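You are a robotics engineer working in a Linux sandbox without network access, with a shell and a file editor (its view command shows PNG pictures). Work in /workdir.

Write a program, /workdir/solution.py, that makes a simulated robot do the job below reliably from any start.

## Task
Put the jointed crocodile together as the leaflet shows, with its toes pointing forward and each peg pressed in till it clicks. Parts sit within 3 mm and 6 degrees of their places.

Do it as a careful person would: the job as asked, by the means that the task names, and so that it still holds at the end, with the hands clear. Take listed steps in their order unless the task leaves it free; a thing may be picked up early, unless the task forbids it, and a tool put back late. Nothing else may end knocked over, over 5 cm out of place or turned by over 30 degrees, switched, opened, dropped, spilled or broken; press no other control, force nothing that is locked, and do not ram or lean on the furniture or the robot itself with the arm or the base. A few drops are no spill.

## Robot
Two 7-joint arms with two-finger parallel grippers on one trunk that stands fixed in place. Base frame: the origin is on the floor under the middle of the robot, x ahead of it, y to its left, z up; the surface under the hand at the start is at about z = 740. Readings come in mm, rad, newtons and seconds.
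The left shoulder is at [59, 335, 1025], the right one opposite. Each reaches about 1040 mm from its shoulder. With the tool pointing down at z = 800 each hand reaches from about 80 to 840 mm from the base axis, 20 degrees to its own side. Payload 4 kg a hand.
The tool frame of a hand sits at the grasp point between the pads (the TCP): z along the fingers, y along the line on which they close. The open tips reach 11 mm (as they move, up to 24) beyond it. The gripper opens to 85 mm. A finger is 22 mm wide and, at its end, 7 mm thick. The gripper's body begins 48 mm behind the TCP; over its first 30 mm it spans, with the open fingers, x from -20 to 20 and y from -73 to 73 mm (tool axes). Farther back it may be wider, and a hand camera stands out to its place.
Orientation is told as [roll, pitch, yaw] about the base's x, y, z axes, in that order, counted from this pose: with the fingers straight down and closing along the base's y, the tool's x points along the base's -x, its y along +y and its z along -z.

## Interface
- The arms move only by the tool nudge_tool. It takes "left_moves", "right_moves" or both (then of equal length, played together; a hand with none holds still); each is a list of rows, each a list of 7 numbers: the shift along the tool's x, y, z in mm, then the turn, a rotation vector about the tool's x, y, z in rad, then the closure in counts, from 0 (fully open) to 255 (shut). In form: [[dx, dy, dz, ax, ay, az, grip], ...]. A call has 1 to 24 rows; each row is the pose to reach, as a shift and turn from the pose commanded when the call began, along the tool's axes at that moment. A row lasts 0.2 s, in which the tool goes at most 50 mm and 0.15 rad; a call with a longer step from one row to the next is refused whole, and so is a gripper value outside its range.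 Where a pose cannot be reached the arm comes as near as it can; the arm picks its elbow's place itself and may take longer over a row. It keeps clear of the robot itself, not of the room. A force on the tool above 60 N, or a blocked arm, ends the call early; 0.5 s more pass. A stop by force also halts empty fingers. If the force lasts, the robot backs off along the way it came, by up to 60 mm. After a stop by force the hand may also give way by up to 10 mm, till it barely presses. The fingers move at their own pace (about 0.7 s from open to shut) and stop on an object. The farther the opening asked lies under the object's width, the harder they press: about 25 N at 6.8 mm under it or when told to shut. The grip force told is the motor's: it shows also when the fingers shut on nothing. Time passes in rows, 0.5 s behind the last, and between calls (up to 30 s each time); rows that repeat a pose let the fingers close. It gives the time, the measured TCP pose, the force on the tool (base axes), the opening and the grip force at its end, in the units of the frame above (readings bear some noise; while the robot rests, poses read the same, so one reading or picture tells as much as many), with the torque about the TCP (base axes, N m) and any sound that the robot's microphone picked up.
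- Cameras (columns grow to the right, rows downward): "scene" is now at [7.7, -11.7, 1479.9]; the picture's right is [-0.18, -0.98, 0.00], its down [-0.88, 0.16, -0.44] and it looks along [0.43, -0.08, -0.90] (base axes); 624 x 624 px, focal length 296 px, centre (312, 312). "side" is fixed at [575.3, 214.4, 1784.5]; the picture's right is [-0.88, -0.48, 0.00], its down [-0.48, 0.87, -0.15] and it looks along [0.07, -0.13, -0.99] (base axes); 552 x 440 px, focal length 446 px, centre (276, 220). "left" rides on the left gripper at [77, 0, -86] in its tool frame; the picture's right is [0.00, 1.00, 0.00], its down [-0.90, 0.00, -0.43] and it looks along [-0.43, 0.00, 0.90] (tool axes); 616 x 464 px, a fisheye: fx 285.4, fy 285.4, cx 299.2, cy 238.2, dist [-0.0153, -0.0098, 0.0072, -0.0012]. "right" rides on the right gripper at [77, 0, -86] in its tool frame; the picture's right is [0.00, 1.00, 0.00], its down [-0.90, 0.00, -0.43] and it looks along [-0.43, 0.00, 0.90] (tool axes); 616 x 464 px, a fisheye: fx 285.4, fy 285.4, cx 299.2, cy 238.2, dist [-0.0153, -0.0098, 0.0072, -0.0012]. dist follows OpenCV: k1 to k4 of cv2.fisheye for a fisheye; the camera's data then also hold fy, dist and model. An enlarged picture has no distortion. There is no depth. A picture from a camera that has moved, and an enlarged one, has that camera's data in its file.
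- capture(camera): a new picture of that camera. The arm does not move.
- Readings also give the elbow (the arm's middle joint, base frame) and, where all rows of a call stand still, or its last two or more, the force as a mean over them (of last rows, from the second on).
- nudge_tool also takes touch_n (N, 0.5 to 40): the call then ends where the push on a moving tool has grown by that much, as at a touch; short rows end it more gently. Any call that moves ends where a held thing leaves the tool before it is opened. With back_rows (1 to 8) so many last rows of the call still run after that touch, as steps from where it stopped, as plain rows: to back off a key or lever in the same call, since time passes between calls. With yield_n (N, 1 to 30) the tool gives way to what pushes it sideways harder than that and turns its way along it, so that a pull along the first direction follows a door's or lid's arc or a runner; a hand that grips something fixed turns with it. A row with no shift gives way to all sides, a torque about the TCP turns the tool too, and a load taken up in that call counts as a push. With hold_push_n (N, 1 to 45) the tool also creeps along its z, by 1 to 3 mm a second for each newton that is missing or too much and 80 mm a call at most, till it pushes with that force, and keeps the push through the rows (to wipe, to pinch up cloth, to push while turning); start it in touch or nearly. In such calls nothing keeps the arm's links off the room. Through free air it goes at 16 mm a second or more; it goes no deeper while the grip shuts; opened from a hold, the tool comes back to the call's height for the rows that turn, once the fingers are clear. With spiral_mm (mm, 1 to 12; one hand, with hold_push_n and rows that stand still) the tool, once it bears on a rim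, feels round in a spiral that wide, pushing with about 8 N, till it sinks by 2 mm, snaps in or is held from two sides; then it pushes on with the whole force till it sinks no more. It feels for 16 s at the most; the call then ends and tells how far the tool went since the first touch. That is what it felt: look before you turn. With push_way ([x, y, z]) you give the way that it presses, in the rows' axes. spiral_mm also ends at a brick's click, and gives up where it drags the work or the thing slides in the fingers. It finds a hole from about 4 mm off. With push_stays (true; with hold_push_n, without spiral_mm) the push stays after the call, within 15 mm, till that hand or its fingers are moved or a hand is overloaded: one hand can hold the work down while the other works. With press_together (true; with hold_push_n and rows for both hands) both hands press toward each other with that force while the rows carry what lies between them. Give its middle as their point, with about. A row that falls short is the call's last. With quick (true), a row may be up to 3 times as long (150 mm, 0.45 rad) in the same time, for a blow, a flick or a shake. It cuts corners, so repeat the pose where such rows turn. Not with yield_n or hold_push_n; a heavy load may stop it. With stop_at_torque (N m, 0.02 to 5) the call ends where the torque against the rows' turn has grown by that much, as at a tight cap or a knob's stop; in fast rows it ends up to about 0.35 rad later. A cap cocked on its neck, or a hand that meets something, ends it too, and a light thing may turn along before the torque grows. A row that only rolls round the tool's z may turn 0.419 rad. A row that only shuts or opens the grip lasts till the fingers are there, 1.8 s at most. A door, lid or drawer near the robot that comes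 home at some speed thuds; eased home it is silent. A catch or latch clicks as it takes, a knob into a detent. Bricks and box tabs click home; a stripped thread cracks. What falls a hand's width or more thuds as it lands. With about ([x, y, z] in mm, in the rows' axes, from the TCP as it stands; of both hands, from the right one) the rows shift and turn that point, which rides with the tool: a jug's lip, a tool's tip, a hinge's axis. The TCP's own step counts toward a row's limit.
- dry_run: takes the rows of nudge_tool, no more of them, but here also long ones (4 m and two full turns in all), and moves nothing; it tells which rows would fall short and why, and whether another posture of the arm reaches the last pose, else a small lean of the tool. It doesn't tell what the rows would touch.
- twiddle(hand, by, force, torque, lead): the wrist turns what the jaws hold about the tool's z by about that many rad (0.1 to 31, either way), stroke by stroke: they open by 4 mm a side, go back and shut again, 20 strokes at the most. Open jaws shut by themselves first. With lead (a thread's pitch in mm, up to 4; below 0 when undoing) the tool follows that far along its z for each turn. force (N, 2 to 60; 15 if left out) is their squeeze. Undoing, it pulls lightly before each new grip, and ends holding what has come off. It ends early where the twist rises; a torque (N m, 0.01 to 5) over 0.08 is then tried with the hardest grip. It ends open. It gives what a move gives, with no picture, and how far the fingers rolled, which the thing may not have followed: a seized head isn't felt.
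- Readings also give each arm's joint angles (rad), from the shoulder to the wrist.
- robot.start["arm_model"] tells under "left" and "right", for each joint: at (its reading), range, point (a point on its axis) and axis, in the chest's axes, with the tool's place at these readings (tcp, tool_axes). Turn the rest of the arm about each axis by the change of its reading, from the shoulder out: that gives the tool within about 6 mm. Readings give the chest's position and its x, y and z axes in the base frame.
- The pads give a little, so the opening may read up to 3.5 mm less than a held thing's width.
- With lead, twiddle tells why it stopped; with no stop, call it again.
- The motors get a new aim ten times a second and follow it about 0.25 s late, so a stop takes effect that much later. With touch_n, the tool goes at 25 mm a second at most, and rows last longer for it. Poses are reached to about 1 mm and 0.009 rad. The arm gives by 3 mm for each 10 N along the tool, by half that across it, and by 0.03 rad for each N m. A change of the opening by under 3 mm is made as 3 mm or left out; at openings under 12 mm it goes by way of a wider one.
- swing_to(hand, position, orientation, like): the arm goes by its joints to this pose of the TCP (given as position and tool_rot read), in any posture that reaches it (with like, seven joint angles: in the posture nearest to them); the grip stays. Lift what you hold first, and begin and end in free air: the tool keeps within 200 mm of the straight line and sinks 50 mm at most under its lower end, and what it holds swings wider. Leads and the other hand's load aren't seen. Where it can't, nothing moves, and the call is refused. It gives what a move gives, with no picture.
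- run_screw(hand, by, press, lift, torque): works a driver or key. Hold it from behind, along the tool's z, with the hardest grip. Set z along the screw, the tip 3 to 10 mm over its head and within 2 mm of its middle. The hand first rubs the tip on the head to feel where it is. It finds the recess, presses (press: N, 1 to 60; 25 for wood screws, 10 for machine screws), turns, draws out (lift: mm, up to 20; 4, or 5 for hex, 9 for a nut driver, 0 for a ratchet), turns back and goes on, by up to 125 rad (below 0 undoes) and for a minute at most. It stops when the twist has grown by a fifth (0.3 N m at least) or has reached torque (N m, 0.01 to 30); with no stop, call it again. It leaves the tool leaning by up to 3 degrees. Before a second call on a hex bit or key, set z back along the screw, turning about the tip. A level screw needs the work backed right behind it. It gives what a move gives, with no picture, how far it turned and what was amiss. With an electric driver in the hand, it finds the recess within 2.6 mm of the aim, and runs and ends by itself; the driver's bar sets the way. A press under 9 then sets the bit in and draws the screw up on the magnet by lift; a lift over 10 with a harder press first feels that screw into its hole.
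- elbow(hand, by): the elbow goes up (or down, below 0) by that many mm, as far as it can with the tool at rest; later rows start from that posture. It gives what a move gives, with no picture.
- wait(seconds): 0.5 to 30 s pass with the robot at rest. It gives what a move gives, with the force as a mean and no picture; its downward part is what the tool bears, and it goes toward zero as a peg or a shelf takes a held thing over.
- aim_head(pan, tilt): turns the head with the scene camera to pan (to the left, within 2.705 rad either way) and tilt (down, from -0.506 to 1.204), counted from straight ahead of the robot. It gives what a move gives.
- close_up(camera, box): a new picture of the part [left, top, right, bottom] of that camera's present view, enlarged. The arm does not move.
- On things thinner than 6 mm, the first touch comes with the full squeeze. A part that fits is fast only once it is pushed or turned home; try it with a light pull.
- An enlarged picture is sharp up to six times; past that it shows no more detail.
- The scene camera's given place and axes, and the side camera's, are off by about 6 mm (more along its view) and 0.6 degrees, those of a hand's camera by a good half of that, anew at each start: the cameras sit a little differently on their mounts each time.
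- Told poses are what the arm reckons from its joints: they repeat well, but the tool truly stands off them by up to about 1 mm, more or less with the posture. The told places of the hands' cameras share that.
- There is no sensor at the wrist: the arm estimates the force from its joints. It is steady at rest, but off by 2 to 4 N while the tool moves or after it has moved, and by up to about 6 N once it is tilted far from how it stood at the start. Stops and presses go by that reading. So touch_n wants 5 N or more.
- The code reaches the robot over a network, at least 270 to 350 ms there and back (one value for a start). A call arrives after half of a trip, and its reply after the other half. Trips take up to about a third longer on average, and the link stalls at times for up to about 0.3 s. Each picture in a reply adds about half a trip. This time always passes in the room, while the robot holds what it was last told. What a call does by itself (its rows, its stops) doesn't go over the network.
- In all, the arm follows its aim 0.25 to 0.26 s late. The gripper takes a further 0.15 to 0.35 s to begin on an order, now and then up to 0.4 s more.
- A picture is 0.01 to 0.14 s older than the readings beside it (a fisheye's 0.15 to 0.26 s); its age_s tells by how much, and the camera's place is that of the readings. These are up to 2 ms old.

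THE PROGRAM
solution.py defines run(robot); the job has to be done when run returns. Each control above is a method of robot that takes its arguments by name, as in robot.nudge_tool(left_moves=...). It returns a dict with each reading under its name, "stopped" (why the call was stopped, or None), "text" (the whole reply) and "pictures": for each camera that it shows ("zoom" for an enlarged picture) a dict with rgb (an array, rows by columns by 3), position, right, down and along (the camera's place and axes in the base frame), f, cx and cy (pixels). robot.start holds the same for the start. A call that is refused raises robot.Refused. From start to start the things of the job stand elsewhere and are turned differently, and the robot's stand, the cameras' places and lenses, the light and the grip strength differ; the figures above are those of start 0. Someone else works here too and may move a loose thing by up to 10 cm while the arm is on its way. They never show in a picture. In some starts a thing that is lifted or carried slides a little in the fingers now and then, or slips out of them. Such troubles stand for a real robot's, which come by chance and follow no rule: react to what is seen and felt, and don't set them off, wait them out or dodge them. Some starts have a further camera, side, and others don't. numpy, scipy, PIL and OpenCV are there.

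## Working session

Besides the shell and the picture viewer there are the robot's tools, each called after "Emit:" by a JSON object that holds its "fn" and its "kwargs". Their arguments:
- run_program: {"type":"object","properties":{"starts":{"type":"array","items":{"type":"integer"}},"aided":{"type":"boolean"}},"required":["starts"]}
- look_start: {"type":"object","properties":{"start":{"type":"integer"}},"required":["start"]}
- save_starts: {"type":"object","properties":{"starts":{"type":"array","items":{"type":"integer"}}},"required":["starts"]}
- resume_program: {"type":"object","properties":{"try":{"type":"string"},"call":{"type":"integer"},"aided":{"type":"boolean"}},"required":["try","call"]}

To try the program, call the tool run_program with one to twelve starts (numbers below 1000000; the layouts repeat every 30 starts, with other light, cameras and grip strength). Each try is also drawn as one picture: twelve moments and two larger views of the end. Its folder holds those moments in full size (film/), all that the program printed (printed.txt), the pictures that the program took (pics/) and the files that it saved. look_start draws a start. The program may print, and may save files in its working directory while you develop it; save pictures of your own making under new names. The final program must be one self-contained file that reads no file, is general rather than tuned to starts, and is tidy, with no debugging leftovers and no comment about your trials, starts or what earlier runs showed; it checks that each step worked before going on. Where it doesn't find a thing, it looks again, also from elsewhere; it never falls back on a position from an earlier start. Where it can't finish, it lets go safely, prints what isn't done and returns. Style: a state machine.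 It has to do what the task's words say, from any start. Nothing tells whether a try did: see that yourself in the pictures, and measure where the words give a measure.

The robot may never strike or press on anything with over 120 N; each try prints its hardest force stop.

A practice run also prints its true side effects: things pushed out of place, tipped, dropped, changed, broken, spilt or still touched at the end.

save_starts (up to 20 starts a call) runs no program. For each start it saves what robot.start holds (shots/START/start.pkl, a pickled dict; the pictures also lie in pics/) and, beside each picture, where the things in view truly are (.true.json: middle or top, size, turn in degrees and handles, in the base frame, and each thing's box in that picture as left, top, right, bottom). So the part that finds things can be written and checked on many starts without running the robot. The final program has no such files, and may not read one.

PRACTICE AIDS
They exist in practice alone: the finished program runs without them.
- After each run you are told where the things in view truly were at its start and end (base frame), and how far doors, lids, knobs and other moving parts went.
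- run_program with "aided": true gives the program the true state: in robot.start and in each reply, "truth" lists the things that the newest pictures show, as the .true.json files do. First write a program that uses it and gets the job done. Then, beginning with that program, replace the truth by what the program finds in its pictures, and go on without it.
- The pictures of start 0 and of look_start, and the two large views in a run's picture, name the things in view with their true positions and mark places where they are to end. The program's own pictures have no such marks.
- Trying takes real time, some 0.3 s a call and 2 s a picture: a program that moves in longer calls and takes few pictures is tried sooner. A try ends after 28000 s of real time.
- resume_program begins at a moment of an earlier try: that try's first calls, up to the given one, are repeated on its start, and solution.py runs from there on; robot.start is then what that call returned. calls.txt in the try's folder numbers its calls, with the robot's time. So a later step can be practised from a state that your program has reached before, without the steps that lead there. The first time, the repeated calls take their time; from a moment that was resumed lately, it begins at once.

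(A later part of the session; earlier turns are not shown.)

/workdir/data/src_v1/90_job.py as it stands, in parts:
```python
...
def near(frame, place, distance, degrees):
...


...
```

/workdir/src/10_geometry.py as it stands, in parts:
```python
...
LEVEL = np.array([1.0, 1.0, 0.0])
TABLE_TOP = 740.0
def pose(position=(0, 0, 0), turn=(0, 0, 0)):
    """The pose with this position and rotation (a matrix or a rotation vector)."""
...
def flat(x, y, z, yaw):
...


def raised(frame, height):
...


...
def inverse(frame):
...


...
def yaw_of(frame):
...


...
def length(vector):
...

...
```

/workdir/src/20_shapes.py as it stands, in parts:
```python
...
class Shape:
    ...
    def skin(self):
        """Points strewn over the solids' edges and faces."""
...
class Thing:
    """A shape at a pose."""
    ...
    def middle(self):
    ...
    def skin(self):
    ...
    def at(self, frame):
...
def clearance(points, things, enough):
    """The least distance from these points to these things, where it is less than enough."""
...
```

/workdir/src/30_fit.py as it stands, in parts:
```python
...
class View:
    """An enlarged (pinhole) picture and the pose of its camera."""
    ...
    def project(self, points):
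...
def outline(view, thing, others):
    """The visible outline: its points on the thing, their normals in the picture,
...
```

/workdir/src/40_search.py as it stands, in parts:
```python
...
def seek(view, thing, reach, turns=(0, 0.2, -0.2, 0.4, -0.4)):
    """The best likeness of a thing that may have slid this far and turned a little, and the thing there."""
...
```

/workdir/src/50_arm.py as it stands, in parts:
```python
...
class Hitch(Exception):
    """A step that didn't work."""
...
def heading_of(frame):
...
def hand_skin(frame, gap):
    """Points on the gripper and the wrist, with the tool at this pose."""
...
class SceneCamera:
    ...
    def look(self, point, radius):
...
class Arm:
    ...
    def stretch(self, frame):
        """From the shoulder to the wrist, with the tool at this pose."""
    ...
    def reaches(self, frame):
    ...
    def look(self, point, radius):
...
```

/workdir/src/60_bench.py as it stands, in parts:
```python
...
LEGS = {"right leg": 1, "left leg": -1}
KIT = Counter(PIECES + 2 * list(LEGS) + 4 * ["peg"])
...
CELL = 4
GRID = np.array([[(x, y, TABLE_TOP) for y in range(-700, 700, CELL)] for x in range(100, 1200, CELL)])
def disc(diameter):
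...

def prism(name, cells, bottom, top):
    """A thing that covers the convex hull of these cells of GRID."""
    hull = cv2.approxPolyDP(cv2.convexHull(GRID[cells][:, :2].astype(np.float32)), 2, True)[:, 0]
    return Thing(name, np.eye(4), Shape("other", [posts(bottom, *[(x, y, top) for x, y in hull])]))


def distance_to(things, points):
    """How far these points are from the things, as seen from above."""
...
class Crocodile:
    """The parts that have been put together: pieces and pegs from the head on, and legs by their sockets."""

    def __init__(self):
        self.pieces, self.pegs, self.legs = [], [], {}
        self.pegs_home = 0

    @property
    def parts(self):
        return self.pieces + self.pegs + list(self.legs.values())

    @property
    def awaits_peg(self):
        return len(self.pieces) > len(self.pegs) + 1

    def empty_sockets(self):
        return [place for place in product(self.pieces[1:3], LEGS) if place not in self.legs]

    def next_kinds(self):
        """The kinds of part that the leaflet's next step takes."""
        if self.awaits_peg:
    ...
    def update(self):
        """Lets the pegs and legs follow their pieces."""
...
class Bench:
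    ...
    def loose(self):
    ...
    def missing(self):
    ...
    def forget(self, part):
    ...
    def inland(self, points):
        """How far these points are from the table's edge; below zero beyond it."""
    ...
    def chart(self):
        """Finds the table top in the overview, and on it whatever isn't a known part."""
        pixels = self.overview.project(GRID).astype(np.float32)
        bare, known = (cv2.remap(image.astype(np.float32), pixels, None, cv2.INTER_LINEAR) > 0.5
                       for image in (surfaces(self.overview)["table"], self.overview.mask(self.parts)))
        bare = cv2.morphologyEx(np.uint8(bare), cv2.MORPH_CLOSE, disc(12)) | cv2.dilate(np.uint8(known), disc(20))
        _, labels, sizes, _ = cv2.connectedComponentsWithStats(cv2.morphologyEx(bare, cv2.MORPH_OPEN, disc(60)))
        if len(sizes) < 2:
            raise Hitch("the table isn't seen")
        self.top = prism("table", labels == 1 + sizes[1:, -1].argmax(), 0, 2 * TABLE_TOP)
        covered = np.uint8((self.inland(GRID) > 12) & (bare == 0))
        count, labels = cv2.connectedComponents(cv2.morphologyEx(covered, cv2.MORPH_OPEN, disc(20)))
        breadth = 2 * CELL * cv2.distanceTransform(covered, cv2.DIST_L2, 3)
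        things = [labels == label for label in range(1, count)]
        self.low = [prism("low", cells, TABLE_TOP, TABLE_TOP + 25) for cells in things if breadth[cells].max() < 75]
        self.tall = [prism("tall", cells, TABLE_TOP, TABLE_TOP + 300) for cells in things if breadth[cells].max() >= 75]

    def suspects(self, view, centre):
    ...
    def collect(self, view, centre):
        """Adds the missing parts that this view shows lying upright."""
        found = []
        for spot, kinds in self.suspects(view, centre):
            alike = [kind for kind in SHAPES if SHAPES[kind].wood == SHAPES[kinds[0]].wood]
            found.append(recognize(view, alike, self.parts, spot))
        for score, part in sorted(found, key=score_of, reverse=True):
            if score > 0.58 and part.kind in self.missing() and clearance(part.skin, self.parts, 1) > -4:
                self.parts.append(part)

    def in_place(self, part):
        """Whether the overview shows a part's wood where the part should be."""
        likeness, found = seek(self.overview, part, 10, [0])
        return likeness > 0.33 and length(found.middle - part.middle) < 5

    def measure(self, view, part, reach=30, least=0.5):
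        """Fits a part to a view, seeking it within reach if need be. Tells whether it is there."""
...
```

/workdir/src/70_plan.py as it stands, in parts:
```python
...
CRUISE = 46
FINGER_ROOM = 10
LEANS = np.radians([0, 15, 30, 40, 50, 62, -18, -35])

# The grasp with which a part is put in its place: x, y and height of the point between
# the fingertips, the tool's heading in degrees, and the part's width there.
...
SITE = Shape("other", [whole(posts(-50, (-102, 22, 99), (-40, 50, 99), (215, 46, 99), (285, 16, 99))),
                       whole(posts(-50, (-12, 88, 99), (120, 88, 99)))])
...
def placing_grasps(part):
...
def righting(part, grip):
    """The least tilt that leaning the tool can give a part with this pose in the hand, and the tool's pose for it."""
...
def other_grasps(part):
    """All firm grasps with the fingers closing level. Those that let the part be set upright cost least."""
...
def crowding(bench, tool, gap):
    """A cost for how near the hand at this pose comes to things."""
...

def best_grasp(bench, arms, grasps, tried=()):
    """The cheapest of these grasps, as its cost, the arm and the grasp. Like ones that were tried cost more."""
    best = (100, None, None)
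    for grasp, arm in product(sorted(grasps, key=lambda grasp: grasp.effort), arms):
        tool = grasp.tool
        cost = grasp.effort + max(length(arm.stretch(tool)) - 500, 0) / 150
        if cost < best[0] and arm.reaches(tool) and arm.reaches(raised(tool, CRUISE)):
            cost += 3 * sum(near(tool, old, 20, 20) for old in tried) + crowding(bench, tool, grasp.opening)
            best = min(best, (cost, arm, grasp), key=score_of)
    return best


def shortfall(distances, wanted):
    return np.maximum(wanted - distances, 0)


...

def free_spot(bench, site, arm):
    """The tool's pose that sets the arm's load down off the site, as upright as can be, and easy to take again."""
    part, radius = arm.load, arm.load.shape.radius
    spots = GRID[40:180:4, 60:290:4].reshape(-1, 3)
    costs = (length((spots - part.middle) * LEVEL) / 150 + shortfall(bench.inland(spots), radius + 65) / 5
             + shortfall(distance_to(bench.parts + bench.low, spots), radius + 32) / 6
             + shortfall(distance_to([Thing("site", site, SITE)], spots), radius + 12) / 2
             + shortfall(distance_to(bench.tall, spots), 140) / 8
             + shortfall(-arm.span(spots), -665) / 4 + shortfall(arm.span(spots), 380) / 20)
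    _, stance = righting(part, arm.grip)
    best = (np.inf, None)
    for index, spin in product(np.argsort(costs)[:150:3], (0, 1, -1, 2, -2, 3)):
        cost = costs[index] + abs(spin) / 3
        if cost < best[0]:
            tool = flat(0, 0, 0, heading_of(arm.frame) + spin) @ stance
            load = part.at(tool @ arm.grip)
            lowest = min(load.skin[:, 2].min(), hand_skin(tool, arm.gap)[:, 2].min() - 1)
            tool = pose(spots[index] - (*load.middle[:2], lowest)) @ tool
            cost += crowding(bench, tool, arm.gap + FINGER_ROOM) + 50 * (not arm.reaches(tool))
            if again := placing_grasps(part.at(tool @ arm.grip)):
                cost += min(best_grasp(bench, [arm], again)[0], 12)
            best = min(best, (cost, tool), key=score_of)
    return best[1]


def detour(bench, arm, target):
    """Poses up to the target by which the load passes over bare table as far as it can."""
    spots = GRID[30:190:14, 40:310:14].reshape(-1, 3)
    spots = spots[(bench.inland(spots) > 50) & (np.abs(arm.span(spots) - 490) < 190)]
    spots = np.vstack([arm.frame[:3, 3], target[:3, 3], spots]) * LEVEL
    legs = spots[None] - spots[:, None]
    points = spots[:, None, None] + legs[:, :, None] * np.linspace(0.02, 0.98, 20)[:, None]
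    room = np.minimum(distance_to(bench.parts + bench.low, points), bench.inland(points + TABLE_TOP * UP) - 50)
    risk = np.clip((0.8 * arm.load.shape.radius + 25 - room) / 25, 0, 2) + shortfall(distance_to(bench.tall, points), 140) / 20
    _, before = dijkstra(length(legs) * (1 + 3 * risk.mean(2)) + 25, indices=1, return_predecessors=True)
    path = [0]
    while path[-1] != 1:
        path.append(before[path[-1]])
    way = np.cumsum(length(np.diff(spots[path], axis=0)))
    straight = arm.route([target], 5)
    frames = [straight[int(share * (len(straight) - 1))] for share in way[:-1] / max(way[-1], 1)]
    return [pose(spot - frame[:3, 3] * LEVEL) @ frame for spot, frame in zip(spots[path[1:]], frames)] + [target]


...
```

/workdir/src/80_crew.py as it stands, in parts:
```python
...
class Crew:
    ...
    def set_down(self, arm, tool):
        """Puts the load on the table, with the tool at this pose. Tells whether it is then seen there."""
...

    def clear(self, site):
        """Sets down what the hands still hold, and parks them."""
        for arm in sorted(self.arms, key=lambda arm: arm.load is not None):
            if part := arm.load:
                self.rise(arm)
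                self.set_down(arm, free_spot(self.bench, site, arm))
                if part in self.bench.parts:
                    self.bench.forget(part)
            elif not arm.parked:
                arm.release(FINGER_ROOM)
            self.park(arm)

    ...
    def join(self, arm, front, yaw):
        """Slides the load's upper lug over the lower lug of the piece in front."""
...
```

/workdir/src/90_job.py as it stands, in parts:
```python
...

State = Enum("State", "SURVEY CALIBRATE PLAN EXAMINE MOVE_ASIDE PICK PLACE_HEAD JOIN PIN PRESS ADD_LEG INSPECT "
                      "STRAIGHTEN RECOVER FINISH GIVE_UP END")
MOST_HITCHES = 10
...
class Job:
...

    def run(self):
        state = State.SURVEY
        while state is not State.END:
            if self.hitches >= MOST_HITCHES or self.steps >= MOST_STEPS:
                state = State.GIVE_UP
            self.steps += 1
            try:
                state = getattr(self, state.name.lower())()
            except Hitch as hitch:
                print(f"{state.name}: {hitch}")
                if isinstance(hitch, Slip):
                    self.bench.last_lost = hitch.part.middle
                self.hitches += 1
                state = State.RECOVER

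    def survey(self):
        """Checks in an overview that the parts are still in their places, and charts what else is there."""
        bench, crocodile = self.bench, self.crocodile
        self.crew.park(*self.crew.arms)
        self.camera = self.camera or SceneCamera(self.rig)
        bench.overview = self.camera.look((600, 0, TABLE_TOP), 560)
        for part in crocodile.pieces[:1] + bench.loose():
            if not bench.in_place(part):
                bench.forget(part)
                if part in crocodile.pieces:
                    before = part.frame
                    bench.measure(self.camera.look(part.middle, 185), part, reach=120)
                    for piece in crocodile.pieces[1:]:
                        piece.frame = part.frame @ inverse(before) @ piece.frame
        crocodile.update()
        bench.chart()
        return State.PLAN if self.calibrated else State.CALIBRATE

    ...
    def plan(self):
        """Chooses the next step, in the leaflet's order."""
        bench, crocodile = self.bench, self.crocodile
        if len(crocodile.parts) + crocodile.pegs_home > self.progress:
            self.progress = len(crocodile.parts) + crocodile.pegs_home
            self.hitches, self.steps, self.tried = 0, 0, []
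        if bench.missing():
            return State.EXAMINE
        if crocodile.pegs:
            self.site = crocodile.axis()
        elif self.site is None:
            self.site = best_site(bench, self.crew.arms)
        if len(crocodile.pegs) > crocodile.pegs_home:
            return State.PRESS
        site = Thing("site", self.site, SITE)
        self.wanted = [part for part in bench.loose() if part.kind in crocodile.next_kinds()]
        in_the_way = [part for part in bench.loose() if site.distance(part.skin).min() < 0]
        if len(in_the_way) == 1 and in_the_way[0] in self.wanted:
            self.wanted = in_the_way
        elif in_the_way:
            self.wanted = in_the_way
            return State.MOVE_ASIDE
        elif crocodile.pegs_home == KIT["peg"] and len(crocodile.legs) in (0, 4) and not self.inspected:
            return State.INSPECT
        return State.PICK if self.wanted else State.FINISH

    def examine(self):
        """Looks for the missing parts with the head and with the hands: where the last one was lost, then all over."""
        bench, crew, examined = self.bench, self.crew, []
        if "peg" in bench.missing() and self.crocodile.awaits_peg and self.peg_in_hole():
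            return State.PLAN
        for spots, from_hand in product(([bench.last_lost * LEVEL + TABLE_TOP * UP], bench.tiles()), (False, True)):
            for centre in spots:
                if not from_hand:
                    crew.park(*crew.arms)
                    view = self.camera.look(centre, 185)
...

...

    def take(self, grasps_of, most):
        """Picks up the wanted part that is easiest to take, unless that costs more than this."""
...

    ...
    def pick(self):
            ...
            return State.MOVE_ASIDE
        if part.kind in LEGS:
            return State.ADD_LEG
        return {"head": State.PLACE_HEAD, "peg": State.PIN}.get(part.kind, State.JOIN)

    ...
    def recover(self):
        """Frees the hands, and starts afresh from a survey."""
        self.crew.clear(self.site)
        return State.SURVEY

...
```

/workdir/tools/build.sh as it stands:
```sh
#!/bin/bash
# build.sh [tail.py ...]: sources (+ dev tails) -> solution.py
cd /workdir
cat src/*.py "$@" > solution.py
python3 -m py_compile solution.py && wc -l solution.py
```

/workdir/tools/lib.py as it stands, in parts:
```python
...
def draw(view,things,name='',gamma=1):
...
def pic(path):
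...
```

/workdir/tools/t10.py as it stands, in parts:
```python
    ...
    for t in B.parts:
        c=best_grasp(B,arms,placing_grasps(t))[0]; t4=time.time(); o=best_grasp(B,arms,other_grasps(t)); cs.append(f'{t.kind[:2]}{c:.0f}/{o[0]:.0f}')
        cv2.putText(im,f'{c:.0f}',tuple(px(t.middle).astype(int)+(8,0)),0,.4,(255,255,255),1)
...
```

```bash
cd /workdir; grep -E "HITCH|forget|study|^\[.*\] [A-Z]" runs/024_start11/log.txt | cut -c1-150 | sed -n 45,75p; echo; grep -v -E "measure.*True|feel|squeeze" runs/024_start14/log.txt | cut -c1-220 | sed -n 1,75p
```

```text
[ 327    623] SURVEY (real 463)
[ 329    628] PICK (real 466)
[ 339    646] JOIN (real 477)
[ 355    668] SURVEY (real 500)
[ 358    677]   forget head [548.  43. 753.] True
[ 358    677] EXAMINE (real 504)
[ 366    693]   study ['head'] at [552.  44. 750.] views 3 -> 0.81 ('head', array([ 507.25,   31.64,  740.  ,   -0.  ,   -0.  , -165.12]), 'upright') 
[ 366    693] MOVE_ASIDE (real 521)
[ 375    715]   forget head [548.  42. 753.] True
[ 382    730] SURVEY (real 550)
[ 385    738]   forget chest [480.  25. 752.] True
[ 385    738] EXAMINE (real 554)
[ 393    755]   study ['chest'] at [468.  24. 750.] views 3 -> 0.87 ('chest', array([ 494.7 ,   34.35,  740.  ,   -0.  ,   -0.  , -158.78]), 'upright'
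[ 393    755] MOVE_ASIDE (real 571)
[ 402    776]   forget chest [468.  24. 752.] True
[ 411    792] SURVEY (real 595)
[ 413    797] PICK (real 598)
[ 423    815] PLACE_HEAD (real 607)
[ 429    828] SURVEY (real 617)
[ 431    833] PICK (real 620)
[ 441    851] JOIN (real 630)
[ 459    874] SURVEY (real 653)
[ 462    882]   forget head [548.  43. 753.] True
[ 462    882] EXAMINE (real 656)
[ 470    898]   study ['head'] at [553.  44. 750.] views 3 -> 0.85 ('head', array([ 507.96,   31.73,  740.  ,   -0.  ,   -0.  , -164.89]), 'upright') 
[ 470    898] MOVE_ASIDE (real 674)
[ 478    922]   forget head [548.  41. 753.] True
[ 487    938] SURVEY (real 700)
[ 489    942]   forget chest [479.  24. 752.] True
[ 489    942] EXAMINE (real 702)
[ 497    958]   study ['chest'] at [485.  23. 750.] views 3 -> 0.82 ('chest', array([ 497.37,   29.28,  783.78,   58.14,    7.95, -154.9 ]), 'ODD') [(

[   0      0] SURVEY (real 0)
[   7     17] CALIBRATE (real 9)
[  20     38]   table left -0.08
[  31     55]   hand_eye chest 5 [-0.58 -4.25  1.53  0.37 -0.2  -0.41] 0.14
[  36     72]   table right -0.08
[  47     88]   hand_eye tail tip 5 [-3.55  3.16  4.99  0.61 -0.05 -0.07] 0.19
[  66    121]   scene fix [ 3.79 -2.98  4.26 -0.05  0.13  0.03] [0.2 0.2 0.1 0.4 0.7 0.2 0.6 0.1 0.2]
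[  66    121]   missing {}
[  66    121] SURVEY (real 79)
[  68    125] MOVE_ASIDE (real 82)
[  68    125]   pick right peg w 35 lean -0 effort 0.6 at [452.5  -18.98 740.     0.    -0.   161.54] stretch 509 crowd 0.0
[  75    141]   forget peg [456. -19. 746.] True
[  76    144]   set_down at [368.18   5.3  740.03  -0.24   0.11 161.15] lean 0
[  84    157] SURVEY (real 106)
[  86    166]    swing_to right
[  87    166] MOVE_ASIDE (real 110)
[  87    166]   pick left peg w 35 lean 0 effort 0.6 at [560.15  63.99 740.     0.     0.   -25.2 ] stretch 568 crowd 0.0
[  96    185]   forget peg [558.  66. 746.] True
[  97    187]   set_down at [519.66  98.19 740.    -0.21  -0.2  -26.04] lean 0
[ 104    198] SURVEY (real 134)
[ 106    204] MOVE_ASIDE (real 137)
[ 106    204]   pick right right leg w 39 lean 0 effort 0.6 at [547.29 -42.51 740.01  -0.    -0.01  13.58] stretch 576 crowd 0.0
[ 115    221]   forget right leg [538. -17. 750.] True
[ 116    223]   set_down at [ 620.36 -180.98  740.15   -0.03   -0.29   14.04] lean 0
[ 124    238] SURVEY (real 161)
[ 126    245]    swing_to right
[ 127    245] MOVE_ASIDE (real 165)
[ 127    245]   pick right tail tip w 20 lean 15 effort 2.5 at [ 649.63 -122.16  740.01   -0.01   -0.01  147.84] stretch 537 crowd 0.0
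[ 136    260]   forget tail tip [ 615. -100.  752.] True
[ 137    262]   set_down at [ 728.71 -105.63  740.38    0.34   -0.03 -153.39] lean 15
[ 145    277] SURVEY (real 188)
[ 147    281] PICK (real 191)
[ 147    281] MOVE_ASIDE (real 191)
[ 147    281]   pick right head w 25 lean 0 effort 1.7 at [760.72 -38.42 739.97  -0.    -0.     0.54] stretch 694 crowd 0.0
[ 157    301]   forget head [719. -39. 753.] True
[ 158    303]   set_down at [ 667.42 -136.41  740.53   -0.1    -0.06   56.69] lean 0
[ 167    323]    measure head False s=[0.43, 0.39] d=[0. 0. 0.]
[ 167    323]    picture 1
[ 168    323]    measure head False s=[0.41, 0.39] d=[0. 0. 0.]
[ 168    323]    picture 2
[ 168    323]   forget head [ 644. -173.  762.] True
[ 168    323] SURVEY (real 225)
[ 170    329]   forget right leg [ 611. -156.  750.] True
[ 170    329]   forget tail tip [ 693. -124.  752.] True
[ 170    329] EXAMINE (real 228)
[ 179    349]   study ['head', 'tail tip'] at [ 646. -168.  750.] views 3 -> 0.75 ('head', array([ 668.14, -134.95,  740.  ,    0.  ,    0.  ,   56.52]), 'upright') [(0.73, 1), (0.49, 128), (0.6, 174), (0.58, 4), (0.43, 
[ 186    382]   study ['right leg'] at [ 610. -144.  750.] views 3 -> 0.92 ('right leg', array([ 613.48, -170.25,  740.  ,    0.  ,    0.  ,    7.4 ]), 'upright') [(0.98, 0), (0.99, 0), (0.98, 0), (0.33, 31), (0.46, 179)
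[ 227    467] HITCH the tail tip can't be found
[ 227    467]    picture 3
[ 227    467] RECOVER (real 328)
[ 229    472] SURVEY (real 330)
[ 230    472] EXAMINE (real 331)
[ 270    546] HITCH the tail tip can't be found
[ 270    546]    picture 4
[ 270    546] RECOVER (real 378)
[ 272    552] SURVEY (real 381)
[ 273    552] EXAMINE (real 382)
[ 313    623] HITCH the tail tip can't be found
[ 313    623]    picture 5
[ 313    623] RECOVER (real 430)
[ 315    628] SURVEY (real 432)
[ 316    628] EXAMINE (real 433)
[ 348    685]    swing_to left
[ 357    703] HITCH the tail tip can't be found
[ 357    703]    picture 6
[ 357    703] RECOVER (real 483)
[ 359    709] SURVEY (real 485)
[ 360    709] EXAMINE (real 486)
[ 400    782] HITCH the tail tip can't be found
[ 400    782]    picture 7
[ 400    782] RECOVER (real 534)
[ 402    788] SURVEY (real 536)
[ 403    788] EXAMINE (real 537)
[ 428    830]    swing_to right
[ 444    862] HITCH the tail tip can't be found
```

```bash
cd /workdir; ls runs/024_start11/pics | sed -n 1,400p | grep -E "^(18|20|21)" | grep png | tr '\n' ' '; ls runs/024_start11/*.pkl | head -20 | xargs -n1 basename | tr '\n' ' '; grep -n -E "^ *(180|181|207|208)" runs/024_start11/calls.txt | cut -c1-200
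```

```text
182_zoom.png 204_zoom.png 214_zoom.png 216_zoom.png 219_zoom.png state0008.pkl state0070.pkl state0086.pkl state0106.pkl state0123.pkl state0141.pkl state0161.pkl state0181.pkl state0208.pkl state0237.pkl state0255.pkl state0285.pkl state0309.pkl state0329.pkl state0358.pkl state0385.pkl state0413.pkl state0431.pkl state0462.pkl state0489.pkl 180:180 348.3 s nudge_tool
181:181 348.6 s close_up
207:207 394.1 s nudge_tool
208:208 394.4 s close_up
```

```bash
cd /workdir; ls runs/024_start11/pics | grep png | tr '\n' ' ' | cut -c1-900; cat runs/024_start11/pics/204_zoom.json | cut -c1-600
```

```text
000_left.png 000_right.png 000_scene.png 000_side.png 009_scene.png 010_zoom.png 011_zoom.png 012_zoom.png 013_zoom.png 014_zoom.png 015_zoom.png 017_zoom.png 018_zoom.png 019_zoom.png 020_zoom.png 021_zoom.png 031_zoom.png 033_zoom.png 036_zoom.png 038_zoom.png 041_zoom.png 053_zoom.png 055_zoom.png 058_zoom.png 060_zoom.png 063_zoom.png 067_zoom.png 070_zoom.png 072_zoom.png 074_zoom.png 077_zoom.png 080_zoom.png 082_zoom.png 084_zoom.png 087_zoom.png 089_zoom.png 093_zoom.png 098_zoom.png 1000_zoom.png 1004_zoom.png 1007_zoom.png 1011_zoom.png 1014_zoom.png 1018_zoom.png 1019_zoom.png 1021_zoom.png 1022_zoom.png 1025_zoom.png 1027_zoom.png 1029_zoom.png 1033_zoom.png 1039_zoom.png 1048_zoom.png 1051_zoom.png 1054_zoom.png 1059_zoom.png 1068_zoom.png 106_zoom.png 108_zoom.png 112_zoom.png 119_zoom.png 129_zoom.png 131_zoom.png 135_zoom.png 141_zoom.png 149_zoom.png 151_zoom.png 154_zoo
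{"position": [642.8, 263.8, 852.5], "right": [0.9847, -0.1742, -0.0049], "down": [-0.1552, -0.8891, 0.4305], "along": [-0.0793, -0.4232, -0.9026], "f": 412.4, "cx": 307.1, "cy": 301.9, "age_s": 0.21}
```

```bash
cd /workdir; cat >> tools/lib.py <<'EOF'
def overviews(run):
    fs=sorted(glob.glob(f'/workdir/runs/{run}/pics/*_zoom.json'),key=lambda f:int(os.path.basename(f).split('_')[0]))
    js=[(f,json.load(open(f))) for f in fs]; js=[(f,j) for f,j in js if j['position'][2]>1400]
    return [f[:-5]+'.png' for f,j in js if abs(j['f']-js[0][1]['f'])<25]
EOF
cat > tools/t12.py <<'EOF'
exec(open('/workdir/tools/lib.py').read())
O=overviews('024_start11'); S=sorted(glob.glob('runs/024_start11/state*.pkl')); print(len(O),len(S))
st=pickle.load(open(S[7],'rb')); v=View(pic(O[8]),st['cam'])
parts=[Thing(*p) for p in st['parts']]
head=[p for p in parts if p.kind=='head'][0]; chest=[p for p in parts if p.kind=='chest'][0]; chest.frame=head.frame
for p in parts:
    l,f=seek(v,p,10,[0]); print(p.kind,round(l,2),(f.middle-p.middle).round(1))
im=draw(v,parts,gamma=.7); c=v.project(head.middle).astype(int); 
cv2.imwrite('view/a.png',cv2.resize(im[c[1]-60:c[1]+90,c[0]-90:c[0]+90],None,fx=4,fy=4))
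EOF
python3 tools/t12.py
```

```text
41 41
left leg 0.71 [-0. -0. -0.]
peg 0.61 [ 0. -1.  0.]
peg 0.47 [-1.2  0.1  0. ]
peg 0.47 [-1.2  0.1  0. ]
upper tail 0.66 [0. 0. 0.]
right leg 0.69 [ 0. -0.  0.]
left leg 0.65 [ 0. -0.  0.]
peg 0.47 [-1.2 -0.1  0. ]
right leg 0.63 [ 1.3  0.1 -0. ]
hip 0.71 [-0.  1. -0.]
tail tip 0.4 [1.4 3.3 0. ]
chest 0.62 [ 0. -1.  0.]
head 0.48 [9.9 2.3 0. ]
```

View /workdir/view/a.png

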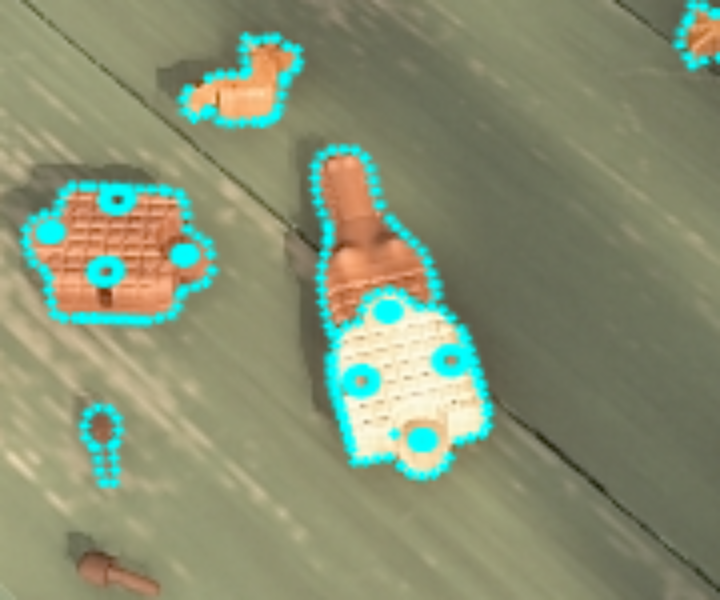

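```bash
cd /workdir; cat >> tools/t12.py <<'EOF'
for p in parts:
    if p.kind=='peg': print(p.middle.round(),round(np.degrees(yaw_of(p.frame))),v.project(p.middle).round(),len(outline(v,p,[])[0]),seek(v,p,10,[0])[0])
print(c)
EOF
python3 tools/t12.py | tail -5
```

```text
[ 614. -144.  746.] 86 [390. 313.] 16 0.6120101809501648
[ 509. -145.  746.] 20 [396. 362.] 17 0.4735341966152191
[ 509. -145.  746.] 20 [396. 362.] 17 0.4735341966152191
[453. 146. 747.] 12 [221. 390.] 17 0.4726603329181671
[285 339]
```

```bash
cd /workdir; python3 - <<'EOF'
import re
def sub(f,a,b,n=1):
    s=open(f).read(); assert s.count(a)>=1,(f,a); open(f,'w').write(s.replace(a,b,n))
B='src/60_bench.py'
sub(B,'''        covered = np.uint8((self.inland(GRID) > 12) & (bare == 0))
        count, labels = cv2.connectedComponents(cv2.morphologyEx(covered, cv2.MORPH_OPEN, disc(20)))
        breadth = 2 * CELL * cv2.distanceTransform(covered, cv2.DIST_L2, 3)
        things = [labels == label for label in range(1, count)]
        self.low = [prism("low", cells, TABLE_TOP, TABLE_TOP + 25) for cells in things if breadth[cells].max() < 75]
        self.tall = [prism("tall", cells, TABLE_TOP, TABLE_TOP + 300) for cells in things if breadth[cells].max() >= 75]
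''','''        covered = np.uint8((self.inland(GRID) > 12) & (bare == 0))
        broad = cv2.morphologyEx(covered, cv2.MORPH_OPEN, disc(84))
        self.tall = [prism("tall", cells, TABLE_TOP, TABLE_TOP + 300) for cells in regions(broad)]
        self.low = [prism("low", cells, TABLE_TOP, TABLE_TOP + 25)
                    for cells in regions(cv2.morphologyEx(covered - broad, cv2.MORPH_OPEN, disc(20)))]
''')
sub(B,'''        _, labels, sizes, _ = cv2.connectedComponentsWithStats(cv2.morphologyEx(bare, cv2.MORPH_OPEN, disc(60)))
        if len(sizes) < 2:
            raise Hitch("the table isn't seen")
        self.top = prism("table", labels == 1 + sizes[1:, -1].argmax(), 0, 2 * TABLE_TOP)
''','''        stretches = regions(cv2.morphologyEx(bare, cv2.MORPH_OPEN, disc(60)))
        if not stretches:
            raise Hitch("the table isn't seen")
        self.top = prism("table", max(stretches, key=np.count_nonzero), 0, 2 * TABLE_TOP)
''')
sub(B,'''def prism(name''','''def regions(cells):
    count, labels = cv2.connectedComponents(cells)
    return [labels == label for label in range(1, count)]


def prism(name''')
sub(B,'''            if score > 0.58 and part.kind in self.missing() and clearance(part.skin, self.parts, 1) > -4:
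                self.parts.append(part)
''','''            if score > 0.58 and part.kind in self.missing() and clearance(part.middle[None], self.parts, 3) > 2:
                self.parts.append(part)
''')
sub(B,'''        likeness, found = seek(self.overview, part, 10, [0])
        return likeness > 0.33 and length(found.middle - part.middle) < 5
''','''        here, nearby = (seek(self.overview, part, reach, [0])[0] for reach in (3, 15))
        return here > max(0.27, 0.8 * nearby)

    def follow(self, view):
        """Seeks the crocodile's head in a view. If it has moved, so has what is pinned to it."""
        head, *others = self.crocodile.pieces
        before = head.frame
        if not (self.measure(view, head, reach=120) and near(head.frame, before, 4, 4)):
            for piece in others[:len(self.crocodile.pegs)]:
                piece.frame = head.frame @ inverse(before) @ piece.frame
            self.forget(head)
''')
P='src/70_plan.py'
s=open(P).read()
a=s.index('def best_grasp'); b=s.index('def shortfall')
s=s[:a]+'''def best_grasp(bench, arm, grasps, tried=()):
    """The cost of the arm's cheapest grasp, and that grasp. Like ones that were tried cost more."""
    best = (100, None)
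    for grasp in sorted(grasps, key=lambda grasp: grasp.effort):
        tool = grasp.tool
        cost = grasp.effort + max(length(arm.stretch(tool)) - 500, 0) / 150
        if cost < best[0] and arm.reaches(tool) and arm.reaches(raised(tool, CRUISE)):
            cost += 3 * sum(near(tool, old, 20, 20) for old in tried) + crowding(bench, tool, grasp.opening)
            best = min(best, (cost, grasp), key=score_of)
    return best


'''+s[b:]
a=s.index('def free_spot'); b=s.index('def detour')
s=s[:a]+'''def spot_costs(bench, arm, part, reserved):
    """For each of SPOTS, a cost for setting the part down there with this arm."""
    radius, span = part.shape.radius, arm.span(SPOTS)
    room = distance_to([other for other in bench.parts + bench.low if other is not part], SPOTS)
    return (length((SPOTS - part.middle) * LEVEL) / 150 + shortfall(room, radius + 32) / 6 + shortfall(room, radius)
            + shortfall(distance_to(reserved, SPOTS), radius + 12) / 3 + shortfall(distance_to(bench.tall, SPOTS), 140) / 8
            + shortfall(bench.inland(SPOTS), radius + 65) / 3 + shortfall(-span, -665) / 4 + shortfall(span, 380) / 20)


def free_spot(bench, arm, reserved):
    """The tool's pose that sets the load down clear of what is reserved, as upright as can be, and easy to take again."""
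    part, costs = arm.load, spot_costs(bench, arm, arm.load, reserved)
    _, stance = righting(part, arm.grip)
    best = (np.inf, None)
    for index, spin in product(np.argsort(costs)[:150:3], (0, 1, -1, 2, -2, 3)):
        cost = costs[index] + abs(spin) / 3
        if cost < best[0]:
            tool = flat(0, 0, 0, heading_of(arm.frame) + spin) @ stance
            load = part.at(tool @ arm.grip)
            lowest = min(load.skin[:, 2].min(), hand_skin(tool, arm.gap)[:, 2].min() - 1)
            tool = pose(SPOTS[index] - (*load.middle[:2], lowest)) @ tool
            load = part.at(tool @ arm.grip)
            cost += crowding(bench, tool, arm.gap + FINGER_ROOM) + 50 * (not arm.reaches(tool))
            cost += 8 * (6 - clearance(load.skin, bench.parts + bench.low, 6))
            if again := placing_grasps(load):
                cost += min(best_grasp(bench, arm, again)[0], 12)
            best = min(best, (cost, tool), key=score_of)
    return best[1]


'''+s[b:]
s=s.replace('''LEANS = np.radians([0, 15, 30, 40, 50, 62, -18, -35])
''','''LEANS = np.radians([0, 15, 30, 40, 50, 62, -18, -35])
SPOTS = GRID[40:180:4, 60:290:4].reshape(-1, 3)
''')
open(P,'w').write(s)
C='src/80_crew.py'
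sub(C,'def clear(self, site):','def clear(self, reserved):')
sub(C,'free_spot(self.bench, site, arm)','free_spot(self.bench, arm, reserved)')
J='src/90_job.py'
s=open(J).read()
s=s.replace('''State = Enum("State", "SURVEY CALIBRATE PLAN EXAMINE MOVE_ASIDE PICK PLACE_HEAD JOIN PIN PRESS ADD_LEG INSPECT "
                      "STRAIGHTEN RECOVER FINISH GIVE_UP END")''','''State = Enum("State", "SURVEY CALIBRATE PLAN EXAMINE MAKE_ROOM FETCH PICK PLACE_HEAD JOIN PIN PRESS ADD_LEG INSPECT "
                      "STRAIGHTEN RECOVER FINISH GIVE_UP END")''')
a=s.index('        for part in crocodile.pieces[:1] + bench.loose():'); b=s.index('        return State.PLAN if self.calibrated')
s=s[:a]+'''        for part in bench.loose():
            if not bench.in_place(part):
                bench.forget(part)
        if crocodile.pieces and not bench.in_place(crocodile.pieces[0]):
            bench.follow(self.camera.look(crocodile.pieces[0].middle, 185))
        crocodile.update()
        if not (self.calibrated and bench.missing()):
            bench.chart()
'''+s[b:]
a=s.index('        site = Thing("site", self.site, SITE)\n'); b=s.index('    def examine')
s=s[:a]+'''        inspection_due = crocodile.pegs_home == KIT["peg"] and len(crocodile.legs) in (0, 4) and not self.inspected
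        wanted = [part for part in bench.loose() if part.kind in crocodile.next_kinds() and not inspection_due]
        on_site = [part for part in bench.loose() if clearance(part.skin, self.reserved, 1) < 0]
        at_hand = [part for part in on_site if part in wanted][:1]
        in_the_way = [part for part in on_site if part not in at_hand]
        self.wanted = in_the_way or at_hand or wanted
        if in_the_way:
            return State.MAKE_ROOM
        if inspection_due:
            return State.INSPECT
        return State.PICK if wanted else State.FINISH

'''+s[b:]
a=s.index('    def take(self'); b=s.index('        if part.kind in LEGS:\n            return State.ADD_LEG')
s=s[:a]+'''    def take(self, grasps_of, most, surcharge=lambda arm, part: 0):
        """Picks up the wanted part that is easiest to take, unless that costs more than this."""
        choices = []
        for part in self.wanted:
            grasps = grasps_of(part)
            for arm in self.crew.arms:
                cost, grasp = best_grasp(self.bench, arm, grasps, self.tried)
                if cost < most:
                    choices.append((cost + surcharge(arm, part), arm, grasp))
        if not choices:
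            return None
        _, self.arm, grasp = min(choices, key=score_of)
        self.tried.append(grasp.tool)
        self.crew.pick(self.arm, grasp)
        return grasp.part

    def relocate(self, reserved):
        """Brings a wanted part to a free spot. One that wasn't upright is left to be examined again."""
        upright = [part for part in self.wanted if part.upright]
        part = self.take(other_grasps, 70, lambda arm, part: spot_costs(self.bench, arm, part, reserved).min())
        if not part:
            self.bench.forget(self.wanted[0])
            raise Hitch(f"the {self.wanted[0].kind} can't be reached")
        if self.crew.set_down(self.arm, free_spot(self.bench, self.arm, reserved)) and part not in upright:
            self.bench.forget(part)
        return State.SURVEY

    def make_room(self):
        return self.relocate(self.reserved)

    def fetch(self):
        """Lays a part that is far off, hemmed in or not upright where it can be taken in the proper way."""
        return self.relocate([])

    def pick(self):
        part = self.take(placing_grasps, 7)
        if not part:
            return State.FETCH
'''+s[b:]
s=s.replace('self.crew.clear(self.site)','self.crew.clear(self.reserved)')
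s=s.replace('''    def run(self):
        state''','''    @property
    def reserved(self):
        return [] if self.site is None else [Thing("site", self.site, SITE)]

    def run(self):
        state''')
open(J,'w').write(s)
T='tools/t10.py'
sub(T,"c=best_grasp(B,arms,placing_grasps(t))[0]; t4=time.time(); o=best_grasp(B,arms,other_grasps(t)); cs.append(f'{t.kind[:2]}{c:.0f}/{o[0]:.0f}')","c=min(best_grasp(B,a,placing_grasps(t))[0] for a in arms); t4=time.time(); cs.append(f'{t.kind[:2]}{c:.0f}/'+'|'.join(f'{spot_costs(B,a,t,[Thing(0,site,SITE)]).min():.0f}' for a in arms))")
EOF
python3 tools/t10.py
```

```text
0 {} [3.9 0.1 0.3 0. ] 5 2 13 le1/2|2 ri1/2|2 ri100/2|2 he1/3|7 pe1/1|1 pe1/2|0 pe2/1|1 hi0/0|0 le1/1|1 up1/0|2 ta0/1|2 ch0/1|1 pe27/2|2
2 {} [4.3 0.1 0.3 0. ] 7 1 13 he1/6|7 le1/2|0 hi1/4|4 pe100/2|1 pe1/2|0 le0/2|0 ri1/0|1 ta1/1|4 pe1/2|1 ch0/4|4 pe1/2|2 ri100/3|3 up100/3|4
5 {} [4.  0.1 0.4 0. ] 6 1 13 le0/3|0 he0/5|3 ta0/5|2 ri2/3|1 pe2/2|0 le1/2|0 hi1/0|3 ri100/0|3 pe100/3|0 pe1/2|1 pe1/0|1 ch0/1|1 up100/2|3
7 {} [3.7 0.1 0.4 0. ] 4 2 13 pe1/2|0 ta1/3|0 ch0/2|2 he1/0|2 pe1/0|0 ri100/0|3 hi0/1|3 up0/0|3 le0/0|0 pe1/0|0 pe1/1|1 ri0/1|1 le100/1|2
11 {} [3.8 0.1 0.4 0. ] 3 1 13 le100/2|1 pe4/1|0 ch1/0|0 pe1/0|0 he1/0|10 hi0/0|3 up0/1|4 ri0/2|1 ta0/3|8 pe1/1|1 pe1/0|0 ri100/1|2 le100/2|2
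14 {} [5.  0.1 0.3 0. ] 3 1 13 ri1/2|6 ta1/3|5 ri28/4|6 he100/2|16 pe100/3|3 pe2/3|0 le1/0|7 hi0/0|5 le1/0|7 pe1/2|2 pe1/3|3 ch0/2|10 up100/2|10
18 {} [5.4 0.1 0.3 0. ] 7 2 13 le4/3|1 ri0/2|2 he1/4|7 pe1/1|1 le0/0|4 hi1/0|5 pe1/0|0 ch1/0|7 ta0/5|7 pe1/1|1 pe1/0|0 up100/2|6 ri100/2|4
19 {} [5.1 0.1 0.4 0. ] 3 1 13 le0/2|2 hi100/2|2 le0/0|0 pe100/1|1 he0/0|1 ta0/3|3 pe1/0|2 ch0/2|2 pe1/0|0 pe1/0|2 ri0/0|0 up0/1|0 ri0/0|0
23 {} [3.4 0.1 0.4 0. ] 4 2 13 le0/1|0 le1/1|2 ri1/0|0 pe1/1|0 pe6/2|0 he0/1|11 hi0/1|7 ch0/1|6 ri1/0|6 up1/0|7 ta0/4|9 pe1/1|1 pe1/0|0
27 {} [3.4 0.1 0.4 0. ] 3 1 13 le100/3|4 le100/1|5 ri5/2|4 pe1/1|1 pe2/0|0 pe2/1|1 up0/0|7 ch0/2|6 ri100/1|5 he1/1|19 hi0/2|6 ta0/0|0 pe1/1|1
```

View /workdir/view/a.png

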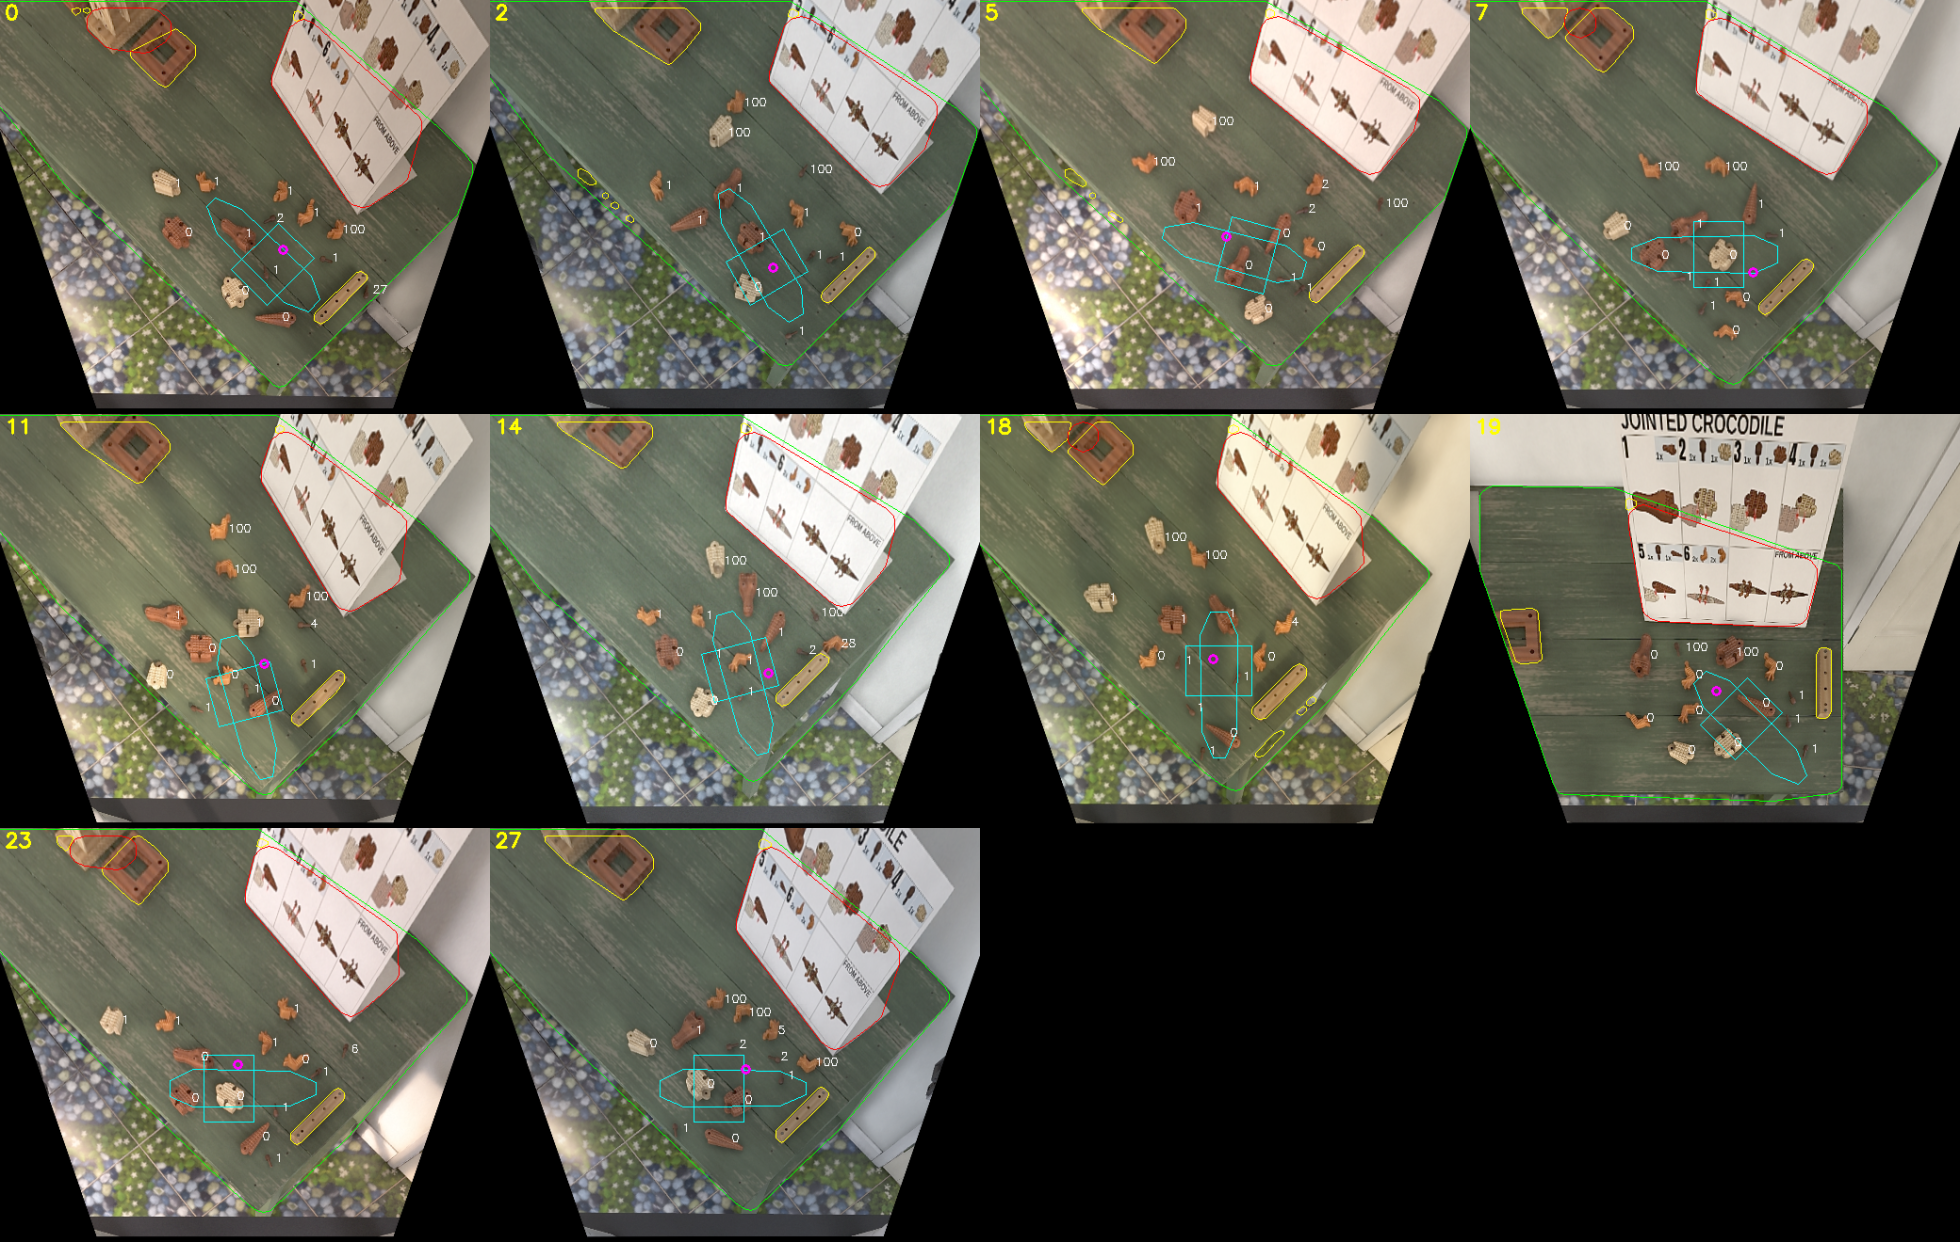

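```bash
cd /workdir; python3 - <<'EOF'
def sub(f,a,b,n=1):
    s=open(f).read(); assert s.count(a)>=1,(f,a); open(f,'w').write(s.replace(a,b,n))
sub('src/60_bench.py','broad = cv2.morphologyEx(covered, cv2.MORPH_OPEN, disc(84))','broad = covered & cv2.dilate(cv2.erode(covered, disc(84)), disc(124))')
EOF
tools/build.sh tools/dev.py tools/log.py
```

```text
2129 solution.py
```

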